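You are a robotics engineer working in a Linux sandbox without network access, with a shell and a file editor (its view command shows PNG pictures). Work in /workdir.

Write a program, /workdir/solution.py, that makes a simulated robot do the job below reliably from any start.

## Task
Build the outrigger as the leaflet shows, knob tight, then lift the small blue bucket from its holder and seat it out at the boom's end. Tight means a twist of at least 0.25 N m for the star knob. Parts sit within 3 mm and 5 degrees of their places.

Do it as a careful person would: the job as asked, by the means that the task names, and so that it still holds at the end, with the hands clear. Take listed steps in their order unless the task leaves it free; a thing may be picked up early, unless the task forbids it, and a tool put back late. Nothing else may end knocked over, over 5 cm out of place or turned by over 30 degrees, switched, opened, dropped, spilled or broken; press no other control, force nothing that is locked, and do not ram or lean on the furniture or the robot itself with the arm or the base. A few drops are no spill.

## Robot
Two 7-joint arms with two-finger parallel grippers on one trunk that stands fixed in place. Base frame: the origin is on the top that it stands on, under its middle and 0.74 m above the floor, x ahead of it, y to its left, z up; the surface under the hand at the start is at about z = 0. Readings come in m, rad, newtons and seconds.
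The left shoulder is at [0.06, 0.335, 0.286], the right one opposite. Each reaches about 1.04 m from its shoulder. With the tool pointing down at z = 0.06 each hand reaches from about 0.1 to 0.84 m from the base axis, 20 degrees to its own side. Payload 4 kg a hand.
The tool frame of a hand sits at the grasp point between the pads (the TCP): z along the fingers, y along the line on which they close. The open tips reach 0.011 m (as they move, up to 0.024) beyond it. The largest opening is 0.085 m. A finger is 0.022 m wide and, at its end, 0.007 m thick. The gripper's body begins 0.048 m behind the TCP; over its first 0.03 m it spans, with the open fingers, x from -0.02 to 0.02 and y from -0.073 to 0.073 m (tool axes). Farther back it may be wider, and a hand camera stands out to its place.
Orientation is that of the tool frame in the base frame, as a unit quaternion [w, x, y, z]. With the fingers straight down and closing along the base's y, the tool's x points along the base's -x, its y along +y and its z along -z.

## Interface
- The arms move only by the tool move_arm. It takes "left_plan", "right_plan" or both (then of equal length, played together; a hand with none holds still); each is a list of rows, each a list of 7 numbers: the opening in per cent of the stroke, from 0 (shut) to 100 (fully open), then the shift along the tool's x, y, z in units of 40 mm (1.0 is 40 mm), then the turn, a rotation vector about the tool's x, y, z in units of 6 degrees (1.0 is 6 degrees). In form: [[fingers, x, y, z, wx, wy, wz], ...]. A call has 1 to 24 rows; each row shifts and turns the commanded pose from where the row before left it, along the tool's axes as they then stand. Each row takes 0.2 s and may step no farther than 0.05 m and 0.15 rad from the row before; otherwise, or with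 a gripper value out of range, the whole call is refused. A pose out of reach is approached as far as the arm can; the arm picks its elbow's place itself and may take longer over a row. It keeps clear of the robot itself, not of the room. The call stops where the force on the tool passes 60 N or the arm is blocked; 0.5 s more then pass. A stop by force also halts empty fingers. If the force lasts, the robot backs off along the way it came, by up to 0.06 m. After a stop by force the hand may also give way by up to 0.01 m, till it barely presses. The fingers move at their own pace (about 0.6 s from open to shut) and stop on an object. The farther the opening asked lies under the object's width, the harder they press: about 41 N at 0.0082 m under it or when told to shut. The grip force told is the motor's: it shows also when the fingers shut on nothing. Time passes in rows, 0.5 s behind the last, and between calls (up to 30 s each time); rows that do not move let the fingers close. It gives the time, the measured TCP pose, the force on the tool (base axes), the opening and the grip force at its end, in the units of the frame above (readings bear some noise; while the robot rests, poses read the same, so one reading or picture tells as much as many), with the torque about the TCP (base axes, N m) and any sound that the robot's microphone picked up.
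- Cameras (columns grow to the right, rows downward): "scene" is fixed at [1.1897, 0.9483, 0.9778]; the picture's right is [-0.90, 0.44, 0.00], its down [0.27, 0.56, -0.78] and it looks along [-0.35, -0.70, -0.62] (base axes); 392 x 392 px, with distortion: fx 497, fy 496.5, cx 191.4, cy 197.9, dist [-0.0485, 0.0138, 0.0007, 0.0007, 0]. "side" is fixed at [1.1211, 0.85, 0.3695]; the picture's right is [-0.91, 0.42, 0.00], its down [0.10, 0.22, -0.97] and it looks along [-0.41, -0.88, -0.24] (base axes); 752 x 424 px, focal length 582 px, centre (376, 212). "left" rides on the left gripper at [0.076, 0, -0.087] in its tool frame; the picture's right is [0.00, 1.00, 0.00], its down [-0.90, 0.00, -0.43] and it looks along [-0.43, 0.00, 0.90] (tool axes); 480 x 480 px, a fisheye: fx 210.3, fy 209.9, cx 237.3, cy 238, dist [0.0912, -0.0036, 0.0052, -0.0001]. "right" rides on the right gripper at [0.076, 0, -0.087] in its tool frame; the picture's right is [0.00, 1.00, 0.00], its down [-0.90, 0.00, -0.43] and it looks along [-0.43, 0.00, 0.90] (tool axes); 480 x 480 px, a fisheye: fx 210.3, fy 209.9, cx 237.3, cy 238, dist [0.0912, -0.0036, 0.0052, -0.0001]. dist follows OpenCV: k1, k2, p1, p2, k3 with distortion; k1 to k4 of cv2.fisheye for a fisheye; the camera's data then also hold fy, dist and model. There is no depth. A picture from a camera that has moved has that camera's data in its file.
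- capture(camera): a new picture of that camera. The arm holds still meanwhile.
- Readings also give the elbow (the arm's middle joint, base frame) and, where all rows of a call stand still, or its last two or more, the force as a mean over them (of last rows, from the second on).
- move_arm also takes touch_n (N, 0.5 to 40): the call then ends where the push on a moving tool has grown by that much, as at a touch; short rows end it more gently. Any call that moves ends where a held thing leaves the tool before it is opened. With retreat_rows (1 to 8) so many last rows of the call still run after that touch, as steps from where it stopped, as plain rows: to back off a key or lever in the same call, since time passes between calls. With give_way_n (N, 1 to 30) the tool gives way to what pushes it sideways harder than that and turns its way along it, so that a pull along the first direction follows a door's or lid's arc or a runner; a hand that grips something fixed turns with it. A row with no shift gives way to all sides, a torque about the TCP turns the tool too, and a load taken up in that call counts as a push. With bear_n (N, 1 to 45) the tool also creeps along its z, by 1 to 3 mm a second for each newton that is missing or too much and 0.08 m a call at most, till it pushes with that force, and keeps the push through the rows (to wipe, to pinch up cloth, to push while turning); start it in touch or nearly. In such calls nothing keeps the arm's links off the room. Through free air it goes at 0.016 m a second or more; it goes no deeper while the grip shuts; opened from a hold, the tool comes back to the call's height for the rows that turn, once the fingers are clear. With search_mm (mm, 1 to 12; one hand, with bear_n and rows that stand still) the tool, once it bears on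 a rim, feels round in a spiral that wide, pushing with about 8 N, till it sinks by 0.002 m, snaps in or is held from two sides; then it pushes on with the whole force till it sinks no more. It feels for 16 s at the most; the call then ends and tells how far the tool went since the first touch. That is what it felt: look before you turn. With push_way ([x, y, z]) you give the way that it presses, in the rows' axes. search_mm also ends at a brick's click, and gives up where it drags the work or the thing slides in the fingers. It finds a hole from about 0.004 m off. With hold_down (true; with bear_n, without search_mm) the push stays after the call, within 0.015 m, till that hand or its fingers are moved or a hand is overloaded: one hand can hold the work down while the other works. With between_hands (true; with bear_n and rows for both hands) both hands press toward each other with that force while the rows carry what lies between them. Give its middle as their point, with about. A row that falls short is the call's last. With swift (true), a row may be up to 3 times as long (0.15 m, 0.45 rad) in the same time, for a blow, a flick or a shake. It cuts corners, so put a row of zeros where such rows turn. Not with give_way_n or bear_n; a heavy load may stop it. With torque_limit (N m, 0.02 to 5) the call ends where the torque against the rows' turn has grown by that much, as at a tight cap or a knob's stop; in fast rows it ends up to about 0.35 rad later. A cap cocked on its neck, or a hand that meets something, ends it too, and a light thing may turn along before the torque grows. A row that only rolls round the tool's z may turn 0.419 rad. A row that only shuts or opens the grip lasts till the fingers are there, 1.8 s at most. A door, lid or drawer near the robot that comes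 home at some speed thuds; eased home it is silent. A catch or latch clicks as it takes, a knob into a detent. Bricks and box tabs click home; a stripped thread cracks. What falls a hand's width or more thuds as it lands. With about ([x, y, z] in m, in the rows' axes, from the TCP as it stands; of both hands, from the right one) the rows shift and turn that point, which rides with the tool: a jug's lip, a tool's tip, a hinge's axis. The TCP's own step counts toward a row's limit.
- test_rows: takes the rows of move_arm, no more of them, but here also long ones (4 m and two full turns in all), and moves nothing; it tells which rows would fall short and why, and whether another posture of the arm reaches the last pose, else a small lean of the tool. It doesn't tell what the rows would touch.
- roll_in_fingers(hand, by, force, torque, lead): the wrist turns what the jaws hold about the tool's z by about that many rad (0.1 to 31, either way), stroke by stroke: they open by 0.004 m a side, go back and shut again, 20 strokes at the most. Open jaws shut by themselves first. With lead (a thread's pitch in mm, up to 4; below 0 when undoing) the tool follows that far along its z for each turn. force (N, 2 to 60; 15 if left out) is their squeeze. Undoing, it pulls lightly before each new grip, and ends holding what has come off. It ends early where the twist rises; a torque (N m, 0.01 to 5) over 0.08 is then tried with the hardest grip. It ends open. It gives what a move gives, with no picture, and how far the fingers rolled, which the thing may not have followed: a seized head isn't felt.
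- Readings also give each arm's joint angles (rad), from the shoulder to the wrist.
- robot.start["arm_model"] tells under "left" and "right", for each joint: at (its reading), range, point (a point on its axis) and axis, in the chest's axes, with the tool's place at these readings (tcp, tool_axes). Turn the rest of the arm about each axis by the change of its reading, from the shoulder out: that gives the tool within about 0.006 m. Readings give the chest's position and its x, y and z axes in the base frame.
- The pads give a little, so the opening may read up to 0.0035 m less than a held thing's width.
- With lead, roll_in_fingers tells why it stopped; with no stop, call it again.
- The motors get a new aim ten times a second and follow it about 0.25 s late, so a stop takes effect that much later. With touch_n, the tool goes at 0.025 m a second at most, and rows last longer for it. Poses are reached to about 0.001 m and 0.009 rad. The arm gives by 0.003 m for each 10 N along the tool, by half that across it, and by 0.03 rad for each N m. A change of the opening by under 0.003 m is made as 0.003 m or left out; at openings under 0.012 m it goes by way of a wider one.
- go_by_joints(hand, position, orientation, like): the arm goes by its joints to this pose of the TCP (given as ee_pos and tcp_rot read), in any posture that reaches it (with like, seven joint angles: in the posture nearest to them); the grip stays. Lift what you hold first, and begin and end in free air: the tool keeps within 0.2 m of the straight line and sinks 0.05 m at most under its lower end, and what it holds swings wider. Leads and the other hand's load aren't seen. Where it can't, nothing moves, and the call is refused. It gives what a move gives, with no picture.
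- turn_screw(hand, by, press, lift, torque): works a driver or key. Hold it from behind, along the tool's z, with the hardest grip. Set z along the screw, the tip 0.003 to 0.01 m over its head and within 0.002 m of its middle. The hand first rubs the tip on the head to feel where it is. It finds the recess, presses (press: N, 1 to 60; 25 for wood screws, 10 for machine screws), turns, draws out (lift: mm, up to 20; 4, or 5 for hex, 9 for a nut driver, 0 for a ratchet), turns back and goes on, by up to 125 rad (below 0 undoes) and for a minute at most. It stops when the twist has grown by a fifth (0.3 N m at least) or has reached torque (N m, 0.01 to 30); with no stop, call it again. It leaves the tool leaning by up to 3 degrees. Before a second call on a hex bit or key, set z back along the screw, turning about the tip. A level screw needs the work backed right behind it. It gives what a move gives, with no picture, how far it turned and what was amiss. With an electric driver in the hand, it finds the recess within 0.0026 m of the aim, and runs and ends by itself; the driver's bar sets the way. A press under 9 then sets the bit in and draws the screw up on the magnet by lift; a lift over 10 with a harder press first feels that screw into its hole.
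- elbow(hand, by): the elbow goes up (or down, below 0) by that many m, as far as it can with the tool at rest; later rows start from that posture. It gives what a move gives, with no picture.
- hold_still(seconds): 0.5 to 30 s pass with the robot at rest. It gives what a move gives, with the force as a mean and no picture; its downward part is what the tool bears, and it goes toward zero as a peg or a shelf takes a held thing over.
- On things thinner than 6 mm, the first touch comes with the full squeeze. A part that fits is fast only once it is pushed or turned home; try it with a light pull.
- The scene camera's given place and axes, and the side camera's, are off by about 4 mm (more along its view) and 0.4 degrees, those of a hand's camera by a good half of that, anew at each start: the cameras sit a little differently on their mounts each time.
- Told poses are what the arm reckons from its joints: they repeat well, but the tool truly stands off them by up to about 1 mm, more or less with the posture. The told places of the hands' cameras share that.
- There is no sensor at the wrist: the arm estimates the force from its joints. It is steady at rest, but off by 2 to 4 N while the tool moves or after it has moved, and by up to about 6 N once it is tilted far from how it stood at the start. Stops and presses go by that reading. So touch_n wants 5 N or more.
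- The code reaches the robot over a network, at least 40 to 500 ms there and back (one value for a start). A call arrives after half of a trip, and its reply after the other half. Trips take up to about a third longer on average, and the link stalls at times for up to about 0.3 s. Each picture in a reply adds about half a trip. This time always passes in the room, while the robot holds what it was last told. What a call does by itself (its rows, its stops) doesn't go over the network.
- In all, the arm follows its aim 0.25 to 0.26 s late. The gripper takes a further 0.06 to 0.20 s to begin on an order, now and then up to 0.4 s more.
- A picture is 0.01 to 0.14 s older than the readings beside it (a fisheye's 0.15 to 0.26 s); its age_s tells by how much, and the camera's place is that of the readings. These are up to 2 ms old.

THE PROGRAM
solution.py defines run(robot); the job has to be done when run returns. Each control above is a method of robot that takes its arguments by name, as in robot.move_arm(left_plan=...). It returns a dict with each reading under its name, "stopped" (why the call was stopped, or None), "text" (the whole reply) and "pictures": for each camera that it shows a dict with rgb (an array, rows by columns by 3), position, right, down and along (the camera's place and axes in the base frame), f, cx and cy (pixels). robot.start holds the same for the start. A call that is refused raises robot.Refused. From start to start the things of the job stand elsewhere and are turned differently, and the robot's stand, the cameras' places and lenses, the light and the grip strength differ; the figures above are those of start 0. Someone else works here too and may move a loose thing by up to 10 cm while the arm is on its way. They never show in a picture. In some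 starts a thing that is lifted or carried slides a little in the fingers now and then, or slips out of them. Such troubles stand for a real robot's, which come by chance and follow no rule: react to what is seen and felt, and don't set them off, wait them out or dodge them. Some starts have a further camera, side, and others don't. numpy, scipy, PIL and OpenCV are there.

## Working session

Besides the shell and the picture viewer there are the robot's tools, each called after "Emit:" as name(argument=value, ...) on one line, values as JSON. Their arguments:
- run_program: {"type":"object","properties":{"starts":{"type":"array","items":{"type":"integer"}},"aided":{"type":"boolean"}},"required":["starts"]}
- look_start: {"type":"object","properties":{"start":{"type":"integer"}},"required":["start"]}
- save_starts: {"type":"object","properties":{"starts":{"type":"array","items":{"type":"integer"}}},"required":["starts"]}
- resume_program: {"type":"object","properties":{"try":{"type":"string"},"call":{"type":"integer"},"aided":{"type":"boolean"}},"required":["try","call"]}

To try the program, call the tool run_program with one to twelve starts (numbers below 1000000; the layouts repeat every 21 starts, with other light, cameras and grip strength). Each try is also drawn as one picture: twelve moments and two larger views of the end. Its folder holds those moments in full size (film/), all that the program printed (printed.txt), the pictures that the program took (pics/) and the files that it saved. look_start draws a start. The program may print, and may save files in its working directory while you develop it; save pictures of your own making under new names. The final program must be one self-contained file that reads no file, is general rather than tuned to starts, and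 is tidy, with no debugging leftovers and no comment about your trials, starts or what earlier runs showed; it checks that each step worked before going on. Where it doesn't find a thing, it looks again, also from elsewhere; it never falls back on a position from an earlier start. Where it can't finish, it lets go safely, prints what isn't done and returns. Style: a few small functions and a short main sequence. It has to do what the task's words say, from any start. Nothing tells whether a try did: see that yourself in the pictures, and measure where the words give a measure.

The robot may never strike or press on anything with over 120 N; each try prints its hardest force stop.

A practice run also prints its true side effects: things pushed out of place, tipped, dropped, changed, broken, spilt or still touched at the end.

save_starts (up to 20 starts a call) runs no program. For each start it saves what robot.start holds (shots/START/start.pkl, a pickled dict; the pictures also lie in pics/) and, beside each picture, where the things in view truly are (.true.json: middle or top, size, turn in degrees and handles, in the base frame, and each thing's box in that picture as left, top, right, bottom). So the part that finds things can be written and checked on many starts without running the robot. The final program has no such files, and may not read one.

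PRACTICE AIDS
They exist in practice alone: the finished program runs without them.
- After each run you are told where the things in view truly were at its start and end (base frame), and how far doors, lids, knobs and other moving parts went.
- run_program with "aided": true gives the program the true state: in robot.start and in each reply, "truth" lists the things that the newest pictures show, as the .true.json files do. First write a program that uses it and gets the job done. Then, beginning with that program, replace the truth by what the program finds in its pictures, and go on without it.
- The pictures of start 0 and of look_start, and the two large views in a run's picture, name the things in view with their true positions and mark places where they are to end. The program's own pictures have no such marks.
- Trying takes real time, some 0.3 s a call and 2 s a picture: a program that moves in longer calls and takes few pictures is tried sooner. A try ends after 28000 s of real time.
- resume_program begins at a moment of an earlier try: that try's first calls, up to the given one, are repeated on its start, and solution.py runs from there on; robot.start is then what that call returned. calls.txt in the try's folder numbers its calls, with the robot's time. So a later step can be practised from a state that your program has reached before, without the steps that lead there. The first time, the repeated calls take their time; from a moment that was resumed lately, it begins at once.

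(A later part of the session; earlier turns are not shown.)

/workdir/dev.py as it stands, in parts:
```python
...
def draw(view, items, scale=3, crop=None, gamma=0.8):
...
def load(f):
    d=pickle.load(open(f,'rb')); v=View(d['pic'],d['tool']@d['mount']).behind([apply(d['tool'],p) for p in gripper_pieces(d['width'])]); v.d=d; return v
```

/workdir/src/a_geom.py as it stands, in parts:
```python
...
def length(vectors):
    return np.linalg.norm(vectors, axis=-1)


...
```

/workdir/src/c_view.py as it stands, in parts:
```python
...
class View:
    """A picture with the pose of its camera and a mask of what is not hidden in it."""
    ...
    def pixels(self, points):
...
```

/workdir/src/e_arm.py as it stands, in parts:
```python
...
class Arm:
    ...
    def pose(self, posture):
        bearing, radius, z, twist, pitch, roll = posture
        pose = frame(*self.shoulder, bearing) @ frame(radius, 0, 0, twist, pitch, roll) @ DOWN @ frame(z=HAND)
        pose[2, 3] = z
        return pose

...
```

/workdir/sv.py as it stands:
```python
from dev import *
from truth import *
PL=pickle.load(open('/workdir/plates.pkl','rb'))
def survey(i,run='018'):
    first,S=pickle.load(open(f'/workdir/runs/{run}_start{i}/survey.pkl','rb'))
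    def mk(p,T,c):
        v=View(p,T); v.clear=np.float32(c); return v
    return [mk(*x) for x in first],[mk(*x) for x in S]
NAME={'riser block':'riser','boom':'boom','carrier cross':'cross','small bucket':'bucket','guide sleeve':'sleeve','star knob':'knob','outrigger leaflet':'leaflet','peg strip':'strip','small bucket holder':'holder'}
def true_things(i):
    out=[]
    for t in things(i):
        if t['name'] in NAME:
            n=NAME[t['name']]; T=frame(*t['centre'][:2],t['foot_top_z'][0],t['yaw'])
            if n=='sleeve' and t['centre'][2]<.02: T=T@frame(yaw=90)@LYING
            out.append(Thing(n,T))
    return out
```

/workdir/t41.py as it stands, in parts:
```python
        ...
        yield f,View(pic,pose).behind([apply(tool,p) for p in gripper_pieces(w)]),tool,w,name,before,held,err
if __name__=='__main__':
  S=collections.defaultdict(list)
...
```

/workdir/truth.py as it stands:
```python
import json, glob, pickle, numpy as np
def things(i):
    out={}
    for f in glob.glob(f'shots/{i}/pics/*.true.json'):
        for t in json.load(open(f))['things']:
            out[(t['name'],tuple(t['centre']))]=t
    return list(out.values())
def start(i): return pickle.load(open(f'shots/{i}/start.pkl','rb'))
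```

Emit:
run_program(starts=[126,130,131,137,145,147,151,152,158,166,172,187], aided=true)

```text
start 126: the program ran to its end; ended at 263 s after 113 calls; force stops 0; side effects: none; picture: runs/030_start126/film.png
truly, at the start (base frame, m): riser block middle [0.528, -0.121, 0.016], turned 89.0 degrees; boom middle [0.755, -0.159, 0.013], turned 93.0 degrees; carrier cross middle [0.529, 0.314, 0.024], turned -159.0 degrees; small bucket middle [0.596, -0.473, 0.082], turned 93.0 degrees; guide sleeve middle [0.854, -0.022, 0.029], turned -43.0 degrees; guide sleeve middle [0.843, 0.149, 0.029], turned -10.0 degrees; guide sleeve middle [0.691, 0.119, 0.029], turned -63.0 degrees; guide sleeve middle [0.708, 0.253, 0.029], turned -96.0 degrees; star knob middle [0.773, -0.427, 0.009], turned -78.0 degrees; outrigger leaflet middle [0.356, -0.217, 0.133], turned 99.0 degrees; small bucket handle middle [0.65, -0.47, 0.109], turned to -25.0 degrees (shut -25.0, open 205.0); small bucket holder middle [0.596, -0.473, 0.03], turned 93.0 degrees; calculator middle [0.31, 0.35, 0.01], turned 104.0 degrees
truly, at the end (base frame, m): riser block middle [0.711, -0.213, 0.016], turned -92.0 degrees; boom middle [0.756, -0.158, 0.013], turned 92.0 degrees; carrier cross middle [0.529, 0.314, 0.024], turned -159.0 degrees; small bucket middle [0.596, -0.473, 0.082], turned 93.0 degrees; guide sleeve middle [0.854, -0.022, 0.029], turned -43.0 degrees; guide sleeve middle [0.843, 0.149, 0.029], turned -10.0 degrees; guide sleeve middle [0.691, 0.119, 0.029], turned -63.0 degrees; guide sleeve middle [0.708, 0.253, 0.029], turned -96.0 degrees; star knob middle [0.773, -0.427, 0.009], turned -78.0 degrees; small bucket handle middle [0.65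, -0.47, 0.109], turned to -25.0 degrees (shut -25.0, open 205.0); small bucket holder middle [0.596, -0.473, 0.03], turned 93.0 degrees; outrigger leaflet middle [0.356, -0.217, 0.133], turned 99.0 degrees; peg strip middle [0.78, 0.16, 0.013], turned 90.0 degrees
truly, parts that move: small bucket handle turns from -25 (shut) to 205 (open) degrees: -25 at the start, -25 to -25 on the way, -25 at the end; light switch rocker turns from -7 (shut) to 7 (open) degrees: 7 at the start, 7 to 7 on the way, 7 at the end
Looking again: dropped on purpose.
Looking again: dropped on purpose.
Stopped: collected. Not done: riser, boom, knob, cross, sleeve, sleeve, sleeve, sleeve, bucket.

start 130: the program ran to its end; ended at 567 s after 207 calls; force stops 0; side effects: none; picture: runs/030_start130/film.png
truly, at the start (base frame, m): riser block middle [0.348, 0.034, 0.016], turned 18.0 degrees; boom middle [0.64, 0.058, 0.013], turned -37.0 degrees; carrier cross middle [0.164, 0.17, 0.024], turned -58.0 degrees; small bucket middle [0.652, -0.293, 0.082], turned 135.0 degrees; guide sleeve middle [0.487, 0.17, 0.029], turned 169.0 degrees; guide sleeve middle [0.438, 0.339, 0.029], turned -80.0 degrees; guide sleeve middle [0.518, 0.199, 0.029], turned 95.0 degrees; guide sleeve middle [0.318, 0.216, 0.029], turned -23.0 degrees; star knob middle [0.668, -0.09, 0.009], turned -169.0 degrees; outrigger leaflet middle [0.271, -0.229, 0.133], turned 128.0 degrees; peg strip middle [0.368, 0.311, 0.013], turned 135.0 degrees; small bucket handle middle [0.69, -0.255, 0.109], turned to -25.0 degrees (shut -25.0, open 205.0)
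truly, at the end (base frame, m): riser block middle [0.529, 0.075, 0.018], turned -34.0 degrees; boom middle [0.64, 0.058, 0.013], turned -37.0 degrees; carrier cross middle [0.164, 0.17, 0.024], turned -58.0 degrees; small bucket middle [0.652, -0.293, 0.082], turned 135.0 degrees; guide sleeve middle [0.487, 0.17, 0.029], turned 169.0 degrees; guide sleeve middle [0.438, 0.339, 0.029], turned -80.0 degrees; guide sleeve middle [0.518, 0.199, 0.029], turned 95.0 degrees; guide sleeve middle [0.318, 0.216, 0.029], turned -23.0 degrees; star knob middle [0.668, -0.09, 0.009], turned -169.0 degrees; outrigger leaflet middle [0.271, -0.229, 0.133], turned 128.0 degrees; small bucket handle middle [0.69, -0.255, 0.109], turned to -25.0 degrees (shut -25.0, open 205.0); small bucket holder middle [0.652, -0.293, 0.03], turned 135.0 degrees; peg strip middle [0.368, 0.311, 0.013], turned 135.0 degrees
truly, parts that move: small bucket handle turns from -25 (shut) to 205 (open) degrees: -25 at the start, -25 to -25 on the way, -25 at the end; light switch rocker turns from -7 (shut) to 7 (open) degrees: 7 at the start, 7 to 7 on the way, 7 at the end
Looking again: dropped on purpose.
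Looking again: dropped on purpose.
Looking again: dropped on purpose.
Looking again: dropped on purpose.
Stopped: collected. Not done: riser, boom, knob, cross, sleeve, sleeve, sleeve, sleeve, bucket.

start 131: the program ran to its end; ended at 3630 s after 595 calls; force stops 0; side effects: none; picture: runs/030_start131/film.png
truly, at the start (base frame, m): riser block middle [0.485, -0.046, 0.016], turned 93.0 degrees; boom middle [0.501, -0.333, 0.013], turned 48.0 degrees; carrier cross middle [0.672, 0.118, 0.024], turned 125.0 degrees; small bucket middle [0.217, -0.436, 0.082], turned 31.0 degrees; guide sleeve middle [0.436, -0.231, 0.029], turned 49.0 degrees; guide sleeve middle [0.866, 0.047, 0.029], turned 149.0 degrees; guide sleeve middle [0.622, -0.3, 0.029], turned -180.0 degrees; guide sleeve middle [0.522, -0.207, 0.029], turned 27.0 degrees; star knob middle [0.371, -0.493, 0.009], turned -27.0 degrees; small bucket handle middle [0.245, -0.482, 0.109], turned to -25.0 degrees (shut -25.0, open 205.0); outrigger leaflet middle [0.236, -0.009, 0.133], turned 46.0 degrees; small bucket holder middle [0.217, -0.436, 0.03], turned 31.0 degrees
truly, at the end (base frame, m): riser block middle [0.352, -0.229, 0.03], turned 101.0 degrees; boom middle [0.502, -0.333, 0.013], turned 48.0 degrees; carrier cross middle [0.672, 0.118, 0.024], turned 125.0 degrees; small bucket middle [0.217, -0.436, 0.082], turned 31.0 degrees; guide sleeve middle [0.54, -0.292, 0.02], turned 24.0 degrees; guide sleeve middle [0.866, 0.047, 0.029], turned 149.0 degrees; guide sleeve middle [0.622, -0.3, 0.029], turned -180.0 degrees; guide sleeve middle [0.522, -0.207, 0.029], turned 27.0 degrees; star knob middle [0.371, -0.493, 0.009], turned -27.0 degrees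; folded teal t-shirt middle [-0.358, 0.138, 0.052], turned -135.0 degrees; folded teal t-shirt middle [-0.358, 0.139, 0.031], turned -134.0 degrees; cube middle [-0.375, 0.205, 0.078], turned -115.0 degrees; folded teal t-shirt middle [-0.36, 0.131, 0.01], turned -136.0 degrees; outrigger leaflet middle [0.236, -0.009, 0.133], turned 46.0 degrees; small bucket handle middle [0.245, -0.482, 0.109], turned to -25.0 degrees (shut -25.0, open 205.0); teal t-shirt middle [-0.109, 0.355, 0.026], its own corners (two of the hem, then the upper outer ends) [[-0.136, 0.349, 0.001], [-0.094, 0.359, 0.039], [-0.202, 0.345, 0.003], [-0.102, 0.447, 0.001]], the middle of its top edge [-0.142, 0.22, 0.008], 20% lying open
truly, parts that move: small bucket handle turns from -25 (shut) to 205 (open) degrees: -25 at the start, -25 to -25 on the way, -25 at the end; light switch rocker turns from -7 (shut) to 7 (open) degrees: 7 at the start, 7 to 7 on the way, 7 at the end
Looking again: dropped on purpose.
Looking again: there is no clear way for the left arm.
Looking again: dropped on purpose.
Looking again: there is no clear way for the left arm.
Looking again: the riser is not where it was.
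Stopped: dropped on purpose. Not done: riser, boom, knob, cross, sleeve, sleeve, sleeve, sleeve, bucket.

start 137: the program ran to its end; ended at 230 s after 83 calls; force stops 0; side effects: none; picture: runs/030_start137/film.png
truly, at the start (base frame, m): riser block middle [0.597, -0.015, 0.016], turned 142.0 degrees; boom middle [0.65, 0.03, 0.013], turned 133.0 degrees; carrier cross middle [0.153, 0.177, 0.024], turned -72.0 degrees; small bucket middle [0.694, -0.273, 0.082], turned 153.0 degrees; guide sleeve middle [0.372, 0.047, 0.029], turned -164.0 degrees; guide sleeve middle [0.256, 0.345, 0.029], turned -46.0 degrees; guide sleeve middle [0.48, 0.078, 0.029], turned 2.0 degrees; guide sleeve middle [0.49, 0.155, 0.029], turned 102.0 degrees; star knob middle [0.808, -0.141, 0.009], turned -111.0 degrees; outrigger leaflet middle [0.315, -0.277, 0.133], turned 140.0 degrees; small bucket handle middle [0.719, -0.225, 0.109], turned to -25.0 degrees (shut -25.0, open 205.0); peg strip middle [0.368, 0.311, 0.013], turned 135.0 degrees; small bucket holder middle [0.694, -0.273, 0.03], turned 153.0 degrees
truly, at the end (base frame, m): riser block middle [0.512, -0.081, 0.073], turned 136.0 degrees; boom middle [0.65, 0.03, 0.013], turned 133.0 degrees; carrier cross middle [0.153, 0.177, 0.024], turned -72.0 degrees; small bucket middle [0.694, -0.273, 0.082], turned 153.0 degrees; guide sleeve middle [0.372, 0.047, 0.029], turned -164.0 degrees; guide sleeve middle [0.256, 0.345, 0.029], turned -46.0 degrees; guide sleeve middle [0.48, 0.078, 0.029], turned 2.0 degrees; guide sleeve middle [0.49, 0.155, 0.029], turned 102.0 degrees; star knob middle [0.808, -0.141, 0.009], turned -111.0 degrees; outrigger leaflet middle [0.315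, -0.277, 0.133], turned 140.0 degrees; small bucket handle middle [0.719, -0.225, 0.109], turned to -25.0 degrees (shut -25.0, open 205.0); small bucket holder middle [0.694, -0.273, 0.03], turned 153.0 degrees
truly, parts that move: small bucket handle turns from -25 (shut) to 205 (open) degrees: -25 at the start, -25 to -25 on the way, -25 at the end; light switch rocker turns from -7 (shut) to 7 (open) degrees: 7 at the start, 7 to 7 on the way, 7 at the end
Looking again: dropped on purpose.
Stopped: collected. Not done: riser, boom, knob, cross, sleeve, sleeve, sleeve, sleeve, bucket.

start 145: the program ran to its end; ended at 259 s after 94 calls; force stops 0; side effects: none; picture: runs/030_start145/film.png
truly, at the start (base frame, m): riser block middle [0.574, -0.051, 0.016], turned 133.0 degrees; boom middle [0.518, 0.106, 0.013], turned 136.0 degrees; carrier cross middle [0.222, 0.166, 0.024], turned -112.0 degrees; small bucket middle [0.576, -0.348, 0.082], turned 115.0 degrees; guide sleeve middle [0.367, 0.061, 0.029], turned -124.0 degrees; guide sleeve middle [0.325, 0.373, 0.029], turned 145.0 degrees; guide sleeve middle [0.362, 0.318, 0.029], turned 171.0 degrees; guide sleeve middle [0.098, 0.235, 0.029], turned 136.0 degrees; star knob middle [0.72, -0.065, 0.009], turned 164.0 degrees; peg strip middle [0.297, 0.311, 0.013], turned 135.0 degrees; outrigger leaflet middle [0.221, -0.192, 0.133], turned 142.0 degrees; small bucket handle middle [0.626, -0.325, 0.109], turned to -25.0 degrees (shut -25.0, open 205.0); small bucket holder middle [0.576, -0.348, 0.03], turned 115.0 degrees
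truly, at the end (base frame, m): riser block middle [0.504, -0.043, 0.018], turned 134.0 degrees; boom middle [0.518, 0.106, 0.013], turned 136.0 degrees; carrier cross middle [0.222, 0.166, 0.024], turned -112.0 degrees; small bucket middle [0.576, -0.348, 0.082], turned 115.0 degrees; guide sleeve middle [0.367, 0.061, 0.029], turned -124.0 degrees; guide sleeve middle [0.325, 0.373, 0.029], turned 145.0 degrees; guide sleeve middle [0.362, 0.318, 0.029], turned 171.0 degrees; guide sleeve middle [0.098, 0.235, 0.029], turned 136.0 degrees; star knob middle [0.72, -0.065, 0.009], turned 164.0 degrees; outrigger leaflet middle [0.221, -0.192, 0.133], turned 142.0 degrees; small bucket handle middle [0.626, -0.325, 0.109], turned to -25.0 degrees (shut -25.0, open 205.0); small bucket holder middle [0.576, -0.348, 0.03], turned 115.0 degrees
truly, parts that move: small bucket handle turns from -25 (shut) to 205 (open) degrees: -25 at the start, -25 to -25 on the way, -25 at the end; light switch rocker turns from -7 (shut) to 7 (open) degrees: 7 at the start, 7 to 7 on the way, 7 at the end
Looking again: dropped on purpose.
Stopped: collected. Not done: riser, boom, knob, cross, sleeve, sleeve, sleeve, sleeve, bucket.

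start 147: the program ran to its end; ended at 301 s after 130 calls; force stops 0; side effects: none; picture: runs/030_start147/film.png
truly, at the start (base frame, m): riser block middle [0.528, -0.121, 0.016], turned 89.0 degrees; boom middle [0.755, -0.159, 0.013], turned 93.0 degrees; carrier cross middle [0.529, 0.314, 0.024], turned -159.0 degrees; small bucket middle [0.596, -0.473, 0.082], turned 93.0 degrees; guide sleeve middle [0.854, -0.022, 0.029], turned -43.0 degrees; guide sleeve middle [0.843, 0.149, 0.029], turned -10.0 degrees; guide sleeve middle [0.691, 0.119, 0.029], turned -63.0 degrees; guide sleeve middle [0.708, 0.253, 0.029], turned -96.0 degrees; star knob middle [0.773, -0.427, 0.009], turned -78.0 degrees; outrigger leaflet middle [0.356, -0.217, 0.133], turned 99.0 degrees; small bucket handle middle [0.65, -0.47, 0.109], turned to -25.0 degrees (shut -25.0, open 205.0); small bucket holder middle [0.596, -0.473, 0.03], turned 93.0 degrees; calculator middle [0.31, 0.35, 0.01], turned 104.0 degrees
truly, at the end (base frame, m): riser block middle [0.605, -0.22, 0.028], turned 90.0 degrees; boom middle [0.552, -0.146, 0.054], turned 117.0 degrees; carrier cross middle [0.529, 0.314, 0.024], turned -159.0 degrees; small bucket middle [0.596, -0.473, 0.082], turned 93.0 degrees; guide sleeve middle [0.854, -0.022, 0.029], turned -43.0 degrees; guide sleeve middle [0.843, 0.149, 0.029], turned -10.0 degrees; guide sleeve middle [0.691, 0.119, 0.029], turned -63.0 degrees; guide sleeve middle [0.708, 0.253, 0.029], turned -96.0 degrees; star knob middle [0.773, -0.427, 0.009], turned -78.0 degrees; outrigger leaflet middle [0.356, -0.217, 0.133], turned 99.0 degrees; small bucket handle middle [0.65, -0.47, 0.109], turned to -25.0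 degrees (shut -25.0, open 205.0); small bucket holder middle [0.596, -0.473, 0.03], turned 93.0 degrees
truly, parts that move: small bucket handle turns from -25 (shut) to 205 (open) degrees: -25 at the start, -25 to -25 on the way, -25 at the end; light switch rocker turns from -7 (shut) to 7 (open) degrees: 7 at the start, 7 to 7 on the way, 7 at the end
Looking again: dropped on purpose.
Looking again: dropped on purpose.
Stopped: collected. Not done: boom, knob, cross, sleeve, sleeve, sleeve, sleeve, bucket.

start 151: the program ran to its end; ended at 266 s after 103 calls; force stops 0; side effects: none; picture: runs/030_start151/film.png
truly, at the start (base frame, m): riser block middle [0.348, 0.035, 0.016], turned 18.0 degrees; boom middle [0.64, 0.058, 0.013], turned -37.0 degrees; carrier cross middle [0.164, 0.17, 0.024], turned -58.0 degrees; small bucket middle [0.652, -0.293, 0.082], turned 135.0 degrees; guide sleeve middle [0.487, 0.17, 0.029], turned 169.0 degrees; guide sleeve middle [0.438, 0.339, 0.029], turned -80.0 degrees; guide sleeve middle [0.517, 0.199, 0.029], turned 95.0 degrees; guide sleeve middle [0.318, 0.216, 0.029], turned -23.0 degrees; star knob middle [0.668, -0.09, 0.009], turned -169.0 degrees; outrigger leaflet middle [0.271, -0.229, 0.133], turned 128.0 degrees; small bucket handle middle [0.69, -0.255, 0.109], turned to -25.0 degrees (shut -25.0, open 205.0); peg strip middle [0.368, 0.311, 0.013], turned 135.0 degrees; small bucket holder middle [0.652, -0.293, 0.03], turned 135.0 degrees
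truly, at the end (base frame, m): riser block middle [0.512, -0.081, 0.028], turned -45.0 degrees; boom middle [0.436, -0.05, 0.058], turned -151.0 degrees; carrier cross middle [0.164, 0.17, 0.024], turned -58.0 degrees; small bucket middle [0.652, -0.293, 0.082], turned 135.0 degrees; guide sleeve middle [0.487, 0.17, 0.029], turned 169.0 degrees; guide sleeve middle [0.438, 0.339, 0.029], turned -80.0 degrees; guide sleeve middle [0.517, 0.199, 0.029], turned 95.0 degrees; guide sleeve middle [0.318, 0.216, 0.029], turned -23.0 degrees; star knob middle [0.668, -0.09, 0.009], turned -169.0 degrees; outrigger leaflet middle [0.27, -0.231, 0.133], turned 128.0 degrees; mug middle [0.615, -0.601, 0.048], turned -25.0 degrees; small bucket handle middle [0.69, -0.255, 0.109], turned to -25.0 degrees (shut -25.0, open 205.0); small bucket holder middle [0.652, -0.293, 0.03], turned 135.0 degrees
truly, parts that move: small bucket handle turns from -25 (shut) to 205 (open) degrees: -25 at the start, -25 to -25 on the way, -25 at the end; light switch rocker turns from -7 (shut) to 7 (open) degrees: 7 at the start, 7 to 7 on the way, 7 at the end
Looking again: dropped on purpose.
Stopped: collected. Not done: boom, knob, cross, sleeve, sleeve, sleeve, sleeve, bucket.

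start 152: the program ran to its end; ended at 1207 s after 350 calls; force stops 0; side effects: none; picture: runs/030_start152/film.png
truly, at the start (base frame, m): riser block middle [0.485, -0.046, 0.016], turned 93.0 degrees; boom middle [0.501, -0.333, 0.013], turned 48.0 degrees; carrier cross middle [0.672, 0.118, 0.024], turned 125.0 degrees; small bucket middle [0.217, -0.436, 0.082], turned 31.0 degrees; guide sleeve middle [0.436, -0.231, 0.029], turned 49.0 degrees; guide sleeve middle [0.866, 0.047, 0.029], turned 149.0 degrees; guide sleeve middle [0.621, -0.3, 0.029], turned -180.0 degrees; guide sleeve middle [0.522, -0.207, 0.029], turned 26.0 degrees; star knob middle [0.371, -0.493, 0.009], turned -27.0 degrees; small bucket handle middle [0.245, -0.482, 0.109], turned to -25.0 degrees (shut -25.0, open 205.0); outrigger leaflet middle [0.236, -0.009, 0.133], turned 46.0 degrees; small bucket holder middle [0.217, -0.436, 0.03], turned 31.0 degrees
truly, at the end (base frame, m): riser block middle [0.343, -0.23, 0.028], turned 45.0 degrees; boom middle [0.443, -0.226, 0.014], turned 38.0 degrees; carrier cross middle [0.672, 0.118, 0.024], turned 125.0 degrees; small bucket middle [0.217, -0.436, 0.082], turned 31.0 degrees; guide sleeve middle [0.34, -0.308, 0.008], turned 138.0 degrees; guide sleeve middle [0.866, 0.047, 0.029], turned 149.0 degrees; guide sleeve middle [0.621, -0.3, 0.029], turned -180.0 degrees; guide sleeve middle [0.522, -0.207, 0.029], turned 26.0 degrees; star knob middle [0.371, -0.493, 0.009], turned -27.0 degrees; outrigger leaflet middle [0.236, -0.009, 0.133], turned 46.0 degrees; small bucket handle middle [0.245, -0.482, 0.109], turned to -25.0 degrees (shut -25.0, open 205.0); small bucket holder middle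 [0.217, -0.436, 0.03], turned 31.0 degrees; peg strip middle [0.735, -0.085, 0.013], turned 45.0 degrees; teal t-shirt middle [-0.109, 0.355, 0.026], its own corners (two of the hem, then the upper outer ends) [[-0.136, 0.349, 0.001], [-0.094, 0.359, 0.039], [-0.202, 0.346, 0.003], [-0.102, 0.447, 0.001]], the middle of its top edge [-0.142, 0.22, 0.008], 20% lying open; tray middle [0.064, 0.615, 0.013], turned -135.0 degrees
truly, parts that move: small bucket handle turns from -25 (shut) to 205 (open) degrees: -25 at the start, -25 to -25 on the way, -25 at the end; light switch rocker turns from -7 (shut) to 7 (open) degrees: 7 at the start, 7 to 7 on the way, 7 at the end
Looking again: dropped on purpose.
Looking again: dropped on purpose.
Looking again: the boom is not where it was.
Looking again: the boom is not where it was.
Looking again: the boom did not go onto its seat.
Stopped: the boom is not where it was. Not done: boom, knob, cross, sleeve, sleeve, sleeve, sleeve, bucket.

start 158: the program ran to its end; ended at 579 s after 231 calls; force stops 0; side effects: none; picture: runs/030_start158/film.png
truly, at the start (base frame, m): riser block middle [0.597, -0.015, 0.016], turned 142.0 degrees; boom middle [0.65, 0.03, 0.013], turned 133.0 degrees; carrier cross middle [0.153, 0.177, 0.024], turned -72.0 degrees; small bucket middle [0.694, -0.273, 0.082], turned 153.0 degrees; guide sleeve middle [0.372, 0.047, 0.029], turned -164.0 degrees; guide sleeve middle [0.256, 0.345, 0.029], turned -46.0 degrees; guide sleeve middle [0.48, 0.078, 0.029], turned 2.0 degrees; guide sleeve middle [0.49, 0.155, 0.029], turned 102.0 degrees; star knob middle [0.808, -0.141, 0.009], turned -111.0 degrees; outrigger leaflet middle [0.315, -0.277, 0.133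], turned 140.0 degrees; small bucket handle middle [0.719, -0.225, 0.109], turned to -25.0 degrees (shut -25.0, open 205.0); peg strip middle [0.368, 0.311, 0.013], turned 135.0 degrees; small bucket holder middle [0.694, -0.273, 0.03], turned 153.0 degrees; mug middle [0.615, -0.601, 0.048], turned -25.0 degrees
truly, at the end (base frame, m): riser block middle [0.513, -0.082, 0.028], turned 135.0 degrees; boom middle [0.463, -0.032, 0.057], turned 135.0 degrees; carrier cross middle [0.153, 0.177, 0.024], turned -72.0 degrees; small bucket middle [0.694, -0.273, 0.082], turned 153.0 degrees; guide sleeve middle [0.249, 0.036, 0.029], turned 176.0 degrees; guide sleeve middle [0.256, 0.345, 0.029], turned -46.0 degrees; guide sleeve middle [0.48, 0.078, 0.029], turned 2.0 degrees; guide sleeve middle [0.49, 0.155, 0.029], turned 102.0 degrees; star knob middle [0.808, -0.141, 0.009], turned -111.0 degrees; small bucket handle middle [0.719, -0.225, 0.109], turned to -25.0 degrees (shut -25.0, open 205.0); outrigger leaflet middle [0.315, -0.277, 0.133], turned 140.0 degrees; small bucket holder middle [0.694, -0.273, 0.03], turned 153.0 degrees; mug middle [0.615, -0.601, 0.048], turned -25.0 degrees
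truly, parts that move: small bucket handle turns from -25 (shut) to 205 (open) degrees: -25 at the start, -25 to -25 on the way, -25 at the end
Looking again: dropped on purpose.
Looking again: dropped on purpose.
Looking again: dropped on purpose.
Looking again: dropped on purpose.
Stopped: enough. Not done: knob, cross, sleeve, sleeve, sleeve, sleeve, bucket.

start 166: the program ran to its end; ended at 1388 s after 374 calls; force stops 0; side effects: none; picture: runs/030_start166/film.png
truly, at the start (base frame, m): riser block middle [0.574, -0.051, 0.016], turned 133.0 degrees; boom middle [0.518, 0.106, 0.013], turned 136.0 degrees; carrier cross middle [0.222, 0.166, 0.024], turned -112.0 degrees; small bucket middle [0.576, -0.348, 0.082], turned 115.0 degrees; guide sleeve middle [0.367, 0.061, 0.029], turned -124.0 degrees; guide sleeve middle [0.325, 0.373, 0.029], turned 145.0 degrees; guide sleeve middle [0.362, 0.318, 0.029], turned 171.0 degrees; guide sleeve middle [0.098, 0.235, 0.029], turned 136.0 degrees; star knob middle [0.72, -0.065, 0.009], turned 164.0 degrees; outrigger leaflet middle [0.221, -0.192, 0.133], turned 142.0 degrees; small bucket handle middle [0.626, -0.325, 0.109], turned to -25.0 degrees (shut -25.0, open 205.0); peg strip middle [0.297, 0.311, 0.013], turned 135.0 degrees; small bucket holder middle [0.576, -0.348, 0.03], turned 115.0 degrees
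truly, at the end (base frame, m): riser block middle [0.442, -0.082, 0.028], turned 135.0 degrees; boom middle [0.425, 0.027, 0.007], turned 140.0 degrees; carrier cross middle [0.222, 0.166, 0.024], turned -112.0 degrees; small bucket middle [0.576, -0.348, 0.082], turned 115.0 degrees; guide sleeve middle [0.421, 0.158, 0.008], turned 155.0 degrees; guide sleeve middle [0.325, 0.373, 0.029], turned 145.0 degrees; guide sleeve middle [0.362, 0.318, 0.029], turned 171.0 degrees; guide sleeve middle [0.098, 0.235, 0.029], turned 136.0 degrees; star knob middle [0.72, -0.065, 0.009], turned 164.0 degrees; outrigger leaflet middle [0.221, -0.192, 0.133], turned 142.0 degrees; peg strip middle [0.297, 0.311, 0.013], turned 135.0 degrees; small bucket handle middle [0.626, -0.325, 0.109], turned to -25.0 degrees (shut -25.0, open 205.0)
truly, parts that move: small bucket handle turns from -25 (shut) to 205 (open) degrees: -25 at the start, -25 to -25 on the way, -25 at the end; light switch rocker turns from -7 (shut) to 7 (open) degrees: 7 at the start, 7 to 7 on the way, 7 at the end
Looking again: dropped on purpose.
Looking again: dropped on purpose.
Looking again: the boom did not go onto its seat.
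Looking again: the boom did not go onto its seat.
Looking again: the boom did not go onto its seat.
Stopped: the boom did not go onto its seat. Not done: boom, knob, cross, sleeve, sleeve, sleeve, sleeve, bucket.

start 172: the program ran to its end; ended at 473 s after 186 calls; force stops 0; side effects: none; picture: runs/030_start172/film.png
truly, at the start (base frame, m): riser block middle [0.348, 0.034, 0.016], turned 18.0 degrees; boom middle [0.64, 0.058, 0.013], turned -37.0 degrees; carrier cross middle [0.164, 0.17, 0.024], turned -58.0 degrees; small bucket middle [0.652, -0.293, 0.082], turned 135.0 degrees; guide sleeve middle [0.487, 0.17, 0.029], turned 169.0 degrees; guide sleeve middle [0.438, 0.339, 0.029], turned -80.0 degrees; guide sleeve middle [0.518, 0.199, 0.029], turned 95.0 degrees; guide sleeve middle [0.318, 0.216, 0.029], turned -23.0 degrees; star knob middle [0.668, -0.09, 0.009], turned -169.0 degrees; outrigger leaflet middle [0.271, -0.229, 0.133], turned 128.0 degrees; peg strip middle [0.368, 0.311, 0.013], turned 135.0 degrees; small bucket handle middle [0.69, -0.255, 0.109], turned to -25.0 degrees (shut -25.0, open 205.0); small bucket holder middle [0.652, -0.293, 0.03], turned 135.0 degrees
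truly, at the end (base frame, m): riser block middle [0.512, -0.082, 0.028], turned -45.0 degrees; boom middle [0.463, -0.032, 0.057], turned 135.0 degrees; carrier cross middle [0.164, 0.17, 0.024], turned -58.0 degrees; small bucket middle [0.652, -0.293, 0.082], turned 135.0 degrees; guide sleeve middle [0.487, 0.17, 0.029], turned 169.0 degrees; guide sleeve middle [0.438, 0.339, 0.029], turned -80.0 degrees; guide sleeve middle [0.518, 0.199, 0.029], turned 95.0 degrees; guide sleeve middle [0.318, 0.216, 0.029], turned -23.0 degrees; star knob middle [0.352, -0.172, 0.021], turned -24.0 degrees; outrigger leaflet middle [0.271, -0.23, 0.133], turned 128.0 degrees; small bucket handle middle [0.69, -0.255, 0.109], turned to -25.0 degrees (shut -25.0, open 205.0); small bucket holder middle [0.652, -0.293, 0.03], turned 135.0 degrees; mug middle [0.615, -0.601, 0.048], turned -25.0 degrees
truly, parts that move: small bucket handle turns from -25 (shut) to 205 (open) degrees: -25 at the start, -25 to -25 on the way, -25 at the end; light switch rocker turns from -7 (shut) to 7 (open) degrees: 7 at the start, 7 to 7 on the way, 7 at the end
Looking again: the boom is not where it was.
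Looking again: dropped on purpose.
Looking again: dropped on purpose.
Stopped: collected. Not done: knob, cross, sleeve, sleeve, sleeve, sleeve, bucket.

start 187: the program ran to its end; ended at 817 s after 243 calls; force stops 0; side effects: none; picture: runs/030_start187/film.png
truly, at the start (base frame, m): riser block middle [0.574, -0.051, 0.016], turned 133.0 degrees; boom middle [0.518, 0.106, 0.013], turned 136.0 degrees; carrier cross middle [0.222, 0.166, 0.024], turned -112.0 degrees; small bucket middle [0.576, -0.348, 0.082], turned 115.0 degrees; guide sleeve middle [0.367, 0.061, 0.029], turned -124.0 degrees; guide sleeve middle [0.325, 0.373, 0.029], turned 145.0 degrees; guide sleeve middle [0.362, 0.318, 0.029], turned 171.0 degrees; guide sleeve middle [0.098, 0.235, 0.029], turned 136.0 degrees; star knob middle [0.72, -0.065, 0.009], turned 164.0 degrees; outrigger leaflet middle [0.221, -0.192, 0.133], turned 142.0 degrees; peg strip middle [0.297, 0.311, 0.013], turned 135.0 degrees; small bucket handle middle [0.626, -0.325, 0.109], turned to -25.0 degrees (shut -25.0, open 205.0)
truly, at the end (base frame, m): riser block middle [0.442, -0.081, 0.028], turned 135.0 degrees; boom middle [0.393, -0.032, 0.056], turned 135.0 degrees; carrier cross middle [0.222, 0.166, 0.024], turned -112.0 degrees; small bucket middle [0.576, -0.348, 0.082], turned 115.0 degrees; guide sleeve middle [0.367, 0.061, 0.029], turned -124.0 degrees; guide sleeve middle [0.325, 0.373, 0.029], turned 145.0 degrees; guide sleeve middle [0.362, 0.318, 0.029], turned 171.0 degrees; guide sleeve middle [0.098, 0.235, 0.029], turned 136.0 degrees; star knob middle [0.474, -0.113, 0.065], turned -88.0 degrees; small bucket handle middle [0.626, -0.325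, 0.109], turned to -25.0 degrees (shut -25.0, open 205.0); outrigger leaflet middle [0.221, -0.192, 0.133], turned 142.0 degrees; small bucket holder middle [0.576, -0.348, 0.03], turned 115.0 degrees; mug middle [0.544, -0.601, 0.048], turned -25.0 degrees; light switch rocker middle [0.873, -0.449, 0.453], turned to 7.0 degrees (shut -7.0, open 7.0)
truly, parts that move: small bucket handle turns from -25 (shut) to 205 (open) degrees: -25 at the start, -25 to -25 on the way, -25 at the end; light switch rocker turns from -7 (shut) to 7 (open) degrees: 7 at the start, 7 to 7 on the way, 7 at the end
Looking again: dropped on purpose.
Looking again: dropped on purpose.
Looking again: the knob is not where it was.
Looking again: dropped on purpose.
Looking again: dropped on purpose.
Stopped: enough. Not done: cross, sleeve, sleeve, sleeve, sleeve, bucket.
```

```bash
cd /workdir && for d in runs/030_*; do echo == $d; grep -E "^DROP|^TRUE|Error|TROUBLE" $d/log.txt | grep -v purpose | cut -c1-170; ls $d/drop*.pkl 2>/dev/null; done
```

```text
== runs/030_start126
DROP 1 riser at row 5/12 from [ 83.7  63.9 109.5  -0.    0.8  -0.4]
TRUE [([95.3, 78.3, 15.9], [0.0, 0.032], 89.0)] FOUND 1
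DROP 2 riser at row 46/48 from [  0.7  -0.4 108.7  -0.    0.  179.4]
TRUE [([5.7, -105.2, 15.8], [0.0, 0.032], -92.0)] FOUND 0
runs/030_start126/drop2.pkl
== runs/030_start130
DROP 1 riser at row 14/21 from [  67.1    2.4  109.3   -0.     0.1 -159.8]
TRUE [([153.9, -46.2, 16.2], [0.0, 0.032], 41.0)] FOUND 1
DROP 2 riser at row 12/26 from [  92.1  -31.1  109.5   -0.3    0.7 -129. ]
TRUE [([93.1, -27.9, 28.2], [0.012, 0.044], 2.0)] FOUND 1
DROP 3 riser at row 4/7 from [  93.6  -28.1   61.1   -0.2   -0.6 -132.9]
TRUE [([135.3, -57.3, 16.3], [0.0, 0.032], 25.0)] FOUND 1
DROP 4 riser at row 14/22 from [  47.6  -23.9  109.4    0.2   -0.1 -154.9]
TRUE [([96.6, -122.7, 18.4], [0.0, 0.036], -34.0)] FOUND 0
runs/030_start130/drop2.pkl
runs/030_start130/drop4.pkl
== runs/030_start131
DROP 1 riser at row 13/17 from [ 40.1  -1.5 108.5   0.   -0.1   7.8]
TRUE [([60.4, -106.2, 16.2], [0.0, 0.032], 67.0)] FOUND 1
fit_part TROUBLE there is no clear way for the left arm
DROP 2 riser at row 8/11 from [  9.7 -16.8 107.5  -0.    0.    3.7]
TRUE [([9.4, -57.0, 26.3], [0.0, 0.052], 83.0)] FOUND 1
fit_part TROUBLE there is no clear way for the left arm
fit_part TROUBLE the riser is not where it was
DROP 3 riser at row 28/39 from [-11.1  -8.4 116.7   1.8  -0.5 143. ]
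runs/030_start131/drop2.pkl
== runs/030_start137
DROP 1 riser at row 10/11 from [ -0.  -0. 104.   0.  -0.  -0.]
TRUE [([-0.2, 0.1, 73.2], [0.048, 0.097], 136.0)] FOUND 0
runs/030_start137/drop1.pkl
== runs/030_start145
DROP 1 riser at row 9/12 from [-11.2 -14.1 109.1   0.   -0.   -0.3]
TRUE [([-17.6, -70.6, 18.3], [0.0, 0.036], 134.0)] FOUND 0
runs/030_start145/drop1.pkl
== runs/030_start147
DROP 1 boom at row 12/13 from [ 70.  -0. 104.   0.  -0.   0.]
TRUE [([113.6, -84.2, 7.1], [-0.013, 0.026], 87.0)] FOUND 1
DROP 2 boom at row 9/11 from [ 70.   -0.  111.6  -0.    0.   -0. ]
TRUE [([73.8, 52.9, 54.1], [0.0, 0.107], 117.0)] FOUND 0
runs/030_start147/drop1.pkl
runs/030_start147/drop2.pkl
== runs/030_start151
DROP 1 boom at row 35/49 from [ 59.4  14.1 111.8   0.   -0.   51.1]
TRUE [([75.1, 32.0, 58.1], [0.003, 0.113], -151.0)] FOUND 0
runs/030_start151/drop1.pkl
== runs/030_start152
DROP 1 boom at row 8/15 from [  63.9 -102.2  114.9    0.    -0.1    1.7]
TRUE [([58.4, -127.1, 7.2], [-0.013, 0.026], 25.0)] FOUND 1
DROP 2 boom at row 7/13 from [ 69.6 -67.8 122.6  -0.2  -1.5 -10.9]
TRUE [([71.0, -67.7, 14.2], [0.0, 0.028], 37.0)] FOUND 1
set_aside TROUBLE the boom is not where it was
fit_part TROUBLE the boom is not where it was
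set_aside TROUBLE the boom is not where it was
fit_part TROUBLE the boom is not where it was
set_aside TROUBLE the boom did not go onto its seat
fit_part TROUBLE the boom did not go onto its seat
set_aside TROUBLE the boom is not where it was
fit_part TROUBLE the boom is not where it was
runs/030_start152/drop1.pkl
== runs/030_start158
DROP 1 boom at row 14/15 from [ 70.   0. 104.   0.  -0.  -0.]
TRUE [([-19.0, -176.3, 13.1], [0.0, 0.025], 132.0)] FOUND 1
DROP 2 boom at row 13/15 from [ 70.    0.  111.8   0.   -0.    0. ]
TRUE [([135.4, 73.8, 13.1], [0.0, 0.025], 130.0)] FOUND 1
DROP 3 boom at row 8/11 from [ 77.2   9.8 114.6   0.   -0.   -0.6]
TRUE [([85.2, 87.3, 13.1], [0.0, 0.025], 124.0)] FOUND 1
DROP 4 boom at row 7/10 from [ 72.3  13.1 115.    0.    0.   -1.6]
TRUE [([102.3, 136.8, 13.1], [0.0, 0.025], 134.0)] FOUND 1
== runs/030_start166
DROP 1 boom at row 11/14 from [ 68.1 -14.7 113.6   0.   -0.    0. ]
TRUE [([91.3, -95.9, 7.1], [-0.013, 0.026], 143.0)] FOUND 1
DROP 2 boom at row 5/11 from [ 86.8 -74.5 121.2   0.2  -2.    6.6]
TRUE [([84.2, -64.7, 7.1], [-0.013, 0.026], 141.0)] FOUND 1
set_aside TROUBLE the boom did not go onto its seat
fit_part TROUBLE the boom did not go onto its seat
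set_aside TROUBLE the boom did not go onto its seat
fit_part TROUBLE the boom did not go onto its seat
set_aside TROUBLE the boom did not go onto its seat
fit_part TROUBLE the boom did not go onto its seat
set_aside TROUBLE the boom did not go onto its seat
fit_part TROUBLE the boom did not go onto its seat
runs/030_start166/drop1.pkl
runs/030_start166/drop2.pkl
== runs/030_start172
fit_part TROUBLE the boom is not where it was
DROP 1 knob at row 6/12 from [ -89.8  -68.3  113.9    0.7    0.6 -124.8]
TRUE [([78.6, -95.3, 9.0], [0.0, 0.018], -111.0)] FOUND 1
DROP 2 knob at row 14/15 from [ -45.    -0.   104.3    0.     0.  -165. ]
TRUE [([48.8, 177.0, 21.0], [-0.007, 0.049], -24.0)] FOUND 0
runs/030_start172/drop2.pkl
== runs/030_start187
DROP 1 knob at row 10/17 from [-100.6  -94.2  111.5    0.2    0.1  -90.8]
TRUE [([-65.9, -139.2, 9.2], [0.0, 0.018], 152.0)] FOUND 1
DROP 2 knob at row 7/12 from [-55.9 -63.4 113.    0.2   0.2 -95.9]
TRUE [([-57.4, -71.3, 9.2], [0.0, 0.018], 161.0)] FOUND 1
fit_part TROUBLE the knob is not where it was
DROP 3 knob at row 9/13 from [ -37.1  -40.9  109.4    2.1    1.1 -113.2]
TRUE [([-0.8, -129.3, 9.2], [0.0, 0.018], -7.0)] FOUND 1
DROP 4 knob at row 8/13 from [ -31.7  -54.1  112.1    0.2   -0.1 -158.6]
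TRUE [([-32.7, -135.7, 9.2], [0.0, 0.018], -70.0)] FOUND 1
```

```bash
cd /workdir && grep -vE "^  #|^refit|^hold" runs/030_start131/log.txt | cut -c1-330 | head -16; tail -1 runs/030_start131/log.txt; grep -B7 -m1 "no clear way" runs/030_start131/log.txt | cut -c1-200
cat > t42.py <<'EOF'
from sv import *
class R: pass
def drop(f):
    pl,th,S,C,target,tr=pickle.load(open(f,'rb'))
    def mk(p,T,c):
        v=View(p,T); v.clear=np.float32(c); return v
    t=[t for t in tr if NAME.get(t['name'])==target]
    return pl,th,[mk(*x) for x in S],[mk(*x) for x in C],target,t
def crop(v,c,half=.12,size=300,items=()):
    im=draw(v,items,3); p=v.pixels(np.array(c)[None])[0]*3; r=int(min(3*210*half/length(v.pose[:3,3]-c),500))
    im=cv2.copyMakeBorder(im,1500,1500,1500,1500,0); x,y=(p+1500).astype(int).clip(r,len(im)-r)
    return cv2.resize(im[y-r:y+r,x-r:x+r],(size,size),interpolation=cv2.INTER_AREA)
HALF={'riser':.12,'boom':.17,'knob':.05,'cross':.12,'sleeve':.06,'bucket':.14}
if __name__=='__main__':
    ims=[]
    for f in sorted(glob.glob(sys.argv[1])):
        pl,th,S,C,target,t=drop(f); print(f,len(S),len(C),t[0]['centre'],t[0]['tilt'],t[0]['yaw'])
        im=crop(C[0],t[0]['centre'],HALF[target],320); cv2.putText(im,f[14:-4],(3,15),0,.5,(0,255,255),1); ims.append(im)
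    while len(ims)%4: ims.append(ims[0]*0)
    cv2.imwrite('v/a.png',np.vstack([np.hstack(ims[k:k+4]) for k in range(0,len(ims),4)]))
EOF
python3 t42.py 'runs/030*/drop*.pkl'
```

```text
find_plate [ 343.62 -227.93   -0.04   -0.     -0.     44.9 ] [7.5s]
survey 5 views; plate [ 343.79 -229.29   -0.13   -0.      0.     45.12]; plate* [0, 0, 0, 0]; leaflet [80, 233, 0, 1]; bucket [-235, -56, 14, -13]; holder [-235, -56, 0, -13]; strip [380, -174, 0, 0]; cross [478, 13, 0, -10]; knob [-167, -206, 0, -9]; boom [39, -184, 0, 3]; riser [230, 30, 0, 48]; sleeve [141, -111, 0, -45]; sle
plan_step riser left cost 0.1 pick [-41.46   0.57   0.03 -45.53   0.     0.  ] place [-63.1    0.63   0.04 -71.78  -0.    -0.  ] [0.5s]
DROP 1 riser at row 13/17 from [ 40.1  -1.5 108.5   0.   -0.1   7.8]
fit_part TROUBLE dropped on purpose
survey 11 views; plate [ 344.12 -229.71   -0.23   -0.      0.     45.05]; plate* [0, 0, 0, 0]; leaflet [82, 233, 0, 1]; bucket [-235, -56, 14, -14]; holder [-235, -56, 0, -14]; strip [379, -174, 0, 0]; cross [478, 14, 0, -10]; knob [-167, -205, 0, -14]; boom [38, -185, 0, 3]; riser [60, -106, 0, 22]; sleeve [146, -246, 0, -46]; 
TRUE [([60.4, -106.2, 16.2], [0.0, 0.032], 67.0)] FOUND 1
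plan_step riser left cost 0.7 pick [-51.89   0.69   0.03 -60.82 -10.     0.  ] place [-67.83   0.65   0.04 112.88 -10.    -0.  ] [0.5s]
fit_part TROUBLE there is no clear way for the left arm
survey 11 views; plate [ 343.85 -229.65   -0.31   -0.      0.     45.21]; plate* [0, 0, 0, 0]; leaflet [79, 230, 0, 0]; bucket [-235, -56, 14, -14]; holder [-235, -56, 0, -14]; strip [378, -176, 0, 0]; cross [477, 11, 0, -10]; knob [-167, -205, 0, -14]; boom [38, -186, 0, 3]; riser [60, -107, 0, 22]; sleeve [146, -246, 0, -45]; 
plan_step riser right cost 0.5 pick [18.5   0.46  0.03 48.88 15.   -0.  ] place [25.    0.38  0.04 20.2  15.01 -0.  ] [0.6s]
DROP 2 riser at row 8/11 from [  9.7 -16.8 107.5  -0.    0.    3.7]
fit_part TROUBLE dropped on purpose
survey 11 views; plate [ 344.   -229.45   -0.31   -0.01    0.01   45.08]; plate* [0, 0, 0, 0]; leaflet [79, 231, 0, 0]; bucket [-235, -56, 14, -13]; holder [-235, -56, 0, -13]; strip [378, -175, 0, 0]; cross [477, 12, 0, -10]; knob [-167, -205, 0, -12]; boom [38, -186, 0, 3]; riser [9, -57, 0, 38]; sleeve [145, -246, 0, -45]; sl
TRUE [([9.4, -57.0, 26.3], [0.0, 0.052], 83.0)] FOUND 1
plan_step riser left cost 1.3 pick [-60.58   0.67   0.03 -36.46 -10.    -0.  ] place [-62.53   0.63   0.04 -72.4  -10.01   0.  ] [0.7s]
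END calls 595 t 3630 wall 7985
  #77 t259 move_arm {'left_plan': 21} p[ -9.9 764.1 190. ] F[-1.8  0.7  2.6] w54.4  
  #78 t265 move_arm {'left_plan': 20} p[-271.   330.5  190.2] F[ 1.1  0.7 -0.1] w54.4  
refit[7] sleeve share 0.33 moved [ -5.5 -11.2  -0.    0.   -0.    0.1] at [ 81.4 651.8   0.3   0.   -0.  -45. ] ERR [-60.4 761.7   0. ]
survey 11 views; plate [ 344.12 -229.71   -0.23   -0.      0.     45.05]; plate* [0, 0, 0, 0]; leaflet [82, 233, 0, 1]; bucket [-235, -56, 14, -14]; holder [-235, -56, 0, -14]; strip [379, -174, 0, 0]
TRUE [([60.4, -106.2, 16.2], [0.0, 0.032], 67.0)] FOUND 1
plan_step riser left cost 0.7 pick [-51.89   0.69   0.03 -60.82 -10.     0.  ] place [-67.83   0.65   0.04 112.88 -10.    -0.  ] [0.5s]
  #80 t270 move_arm {'left_plan': 12} p[-270.6  330.7  420.1] F[-1.  -0.3  1.1] w54.4  
fit_part TROUBLE there is no clear way for the left arm
runs/030_start126/drop2.pkl 11 3 [0.711, -0.213, 0.016] 180 -92.0
runs/030_start130/drop2.pkl 5 3 [0.467, 0.005, 0.028] 180 2.0
runs/030_start130/drop4.pkl 11 3 [0.529, 0.075, 0.018] 90 -34.0
runs/030_start131/drop2.pkl 11 3 [0.391, -0.263, 0.026] 172 83.0
runs/030_start137/drop1.pkl 11 3 [0.512, -0.081, 0.073] 5 136.0
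runs/030_start145/drop1.pkl 10 3 [0.504, -0.043, 0.018] 90 134.0
runs/030_start147/drop1.pkl 5 3 [0.689, -0.106, 0.007] 177 87.0
runs/030_start147/drop2.pkl 11 3 [0.552, -0.146, 0.054] 16 117.0
runs/030_start151/drop1.pkl 11 3 [0.436, -0.05, 0.058] 21 -151.0
runs/030_start152/drop1.pkl 5 3 [0.475, -0.278, 0.007] 177 25.0
runs/030_start166/drop1.pkl 5 3 [0.445, 0.052, 0.007] 177 143.0
runs/030_start166/drop2.pkl 5 3 [0.428, 0.025, 0.007] 177 141.0
runs/030_start172/drop2.pkl 11 3 [0.352, -0.172, 0.021] 124 -24.0
```

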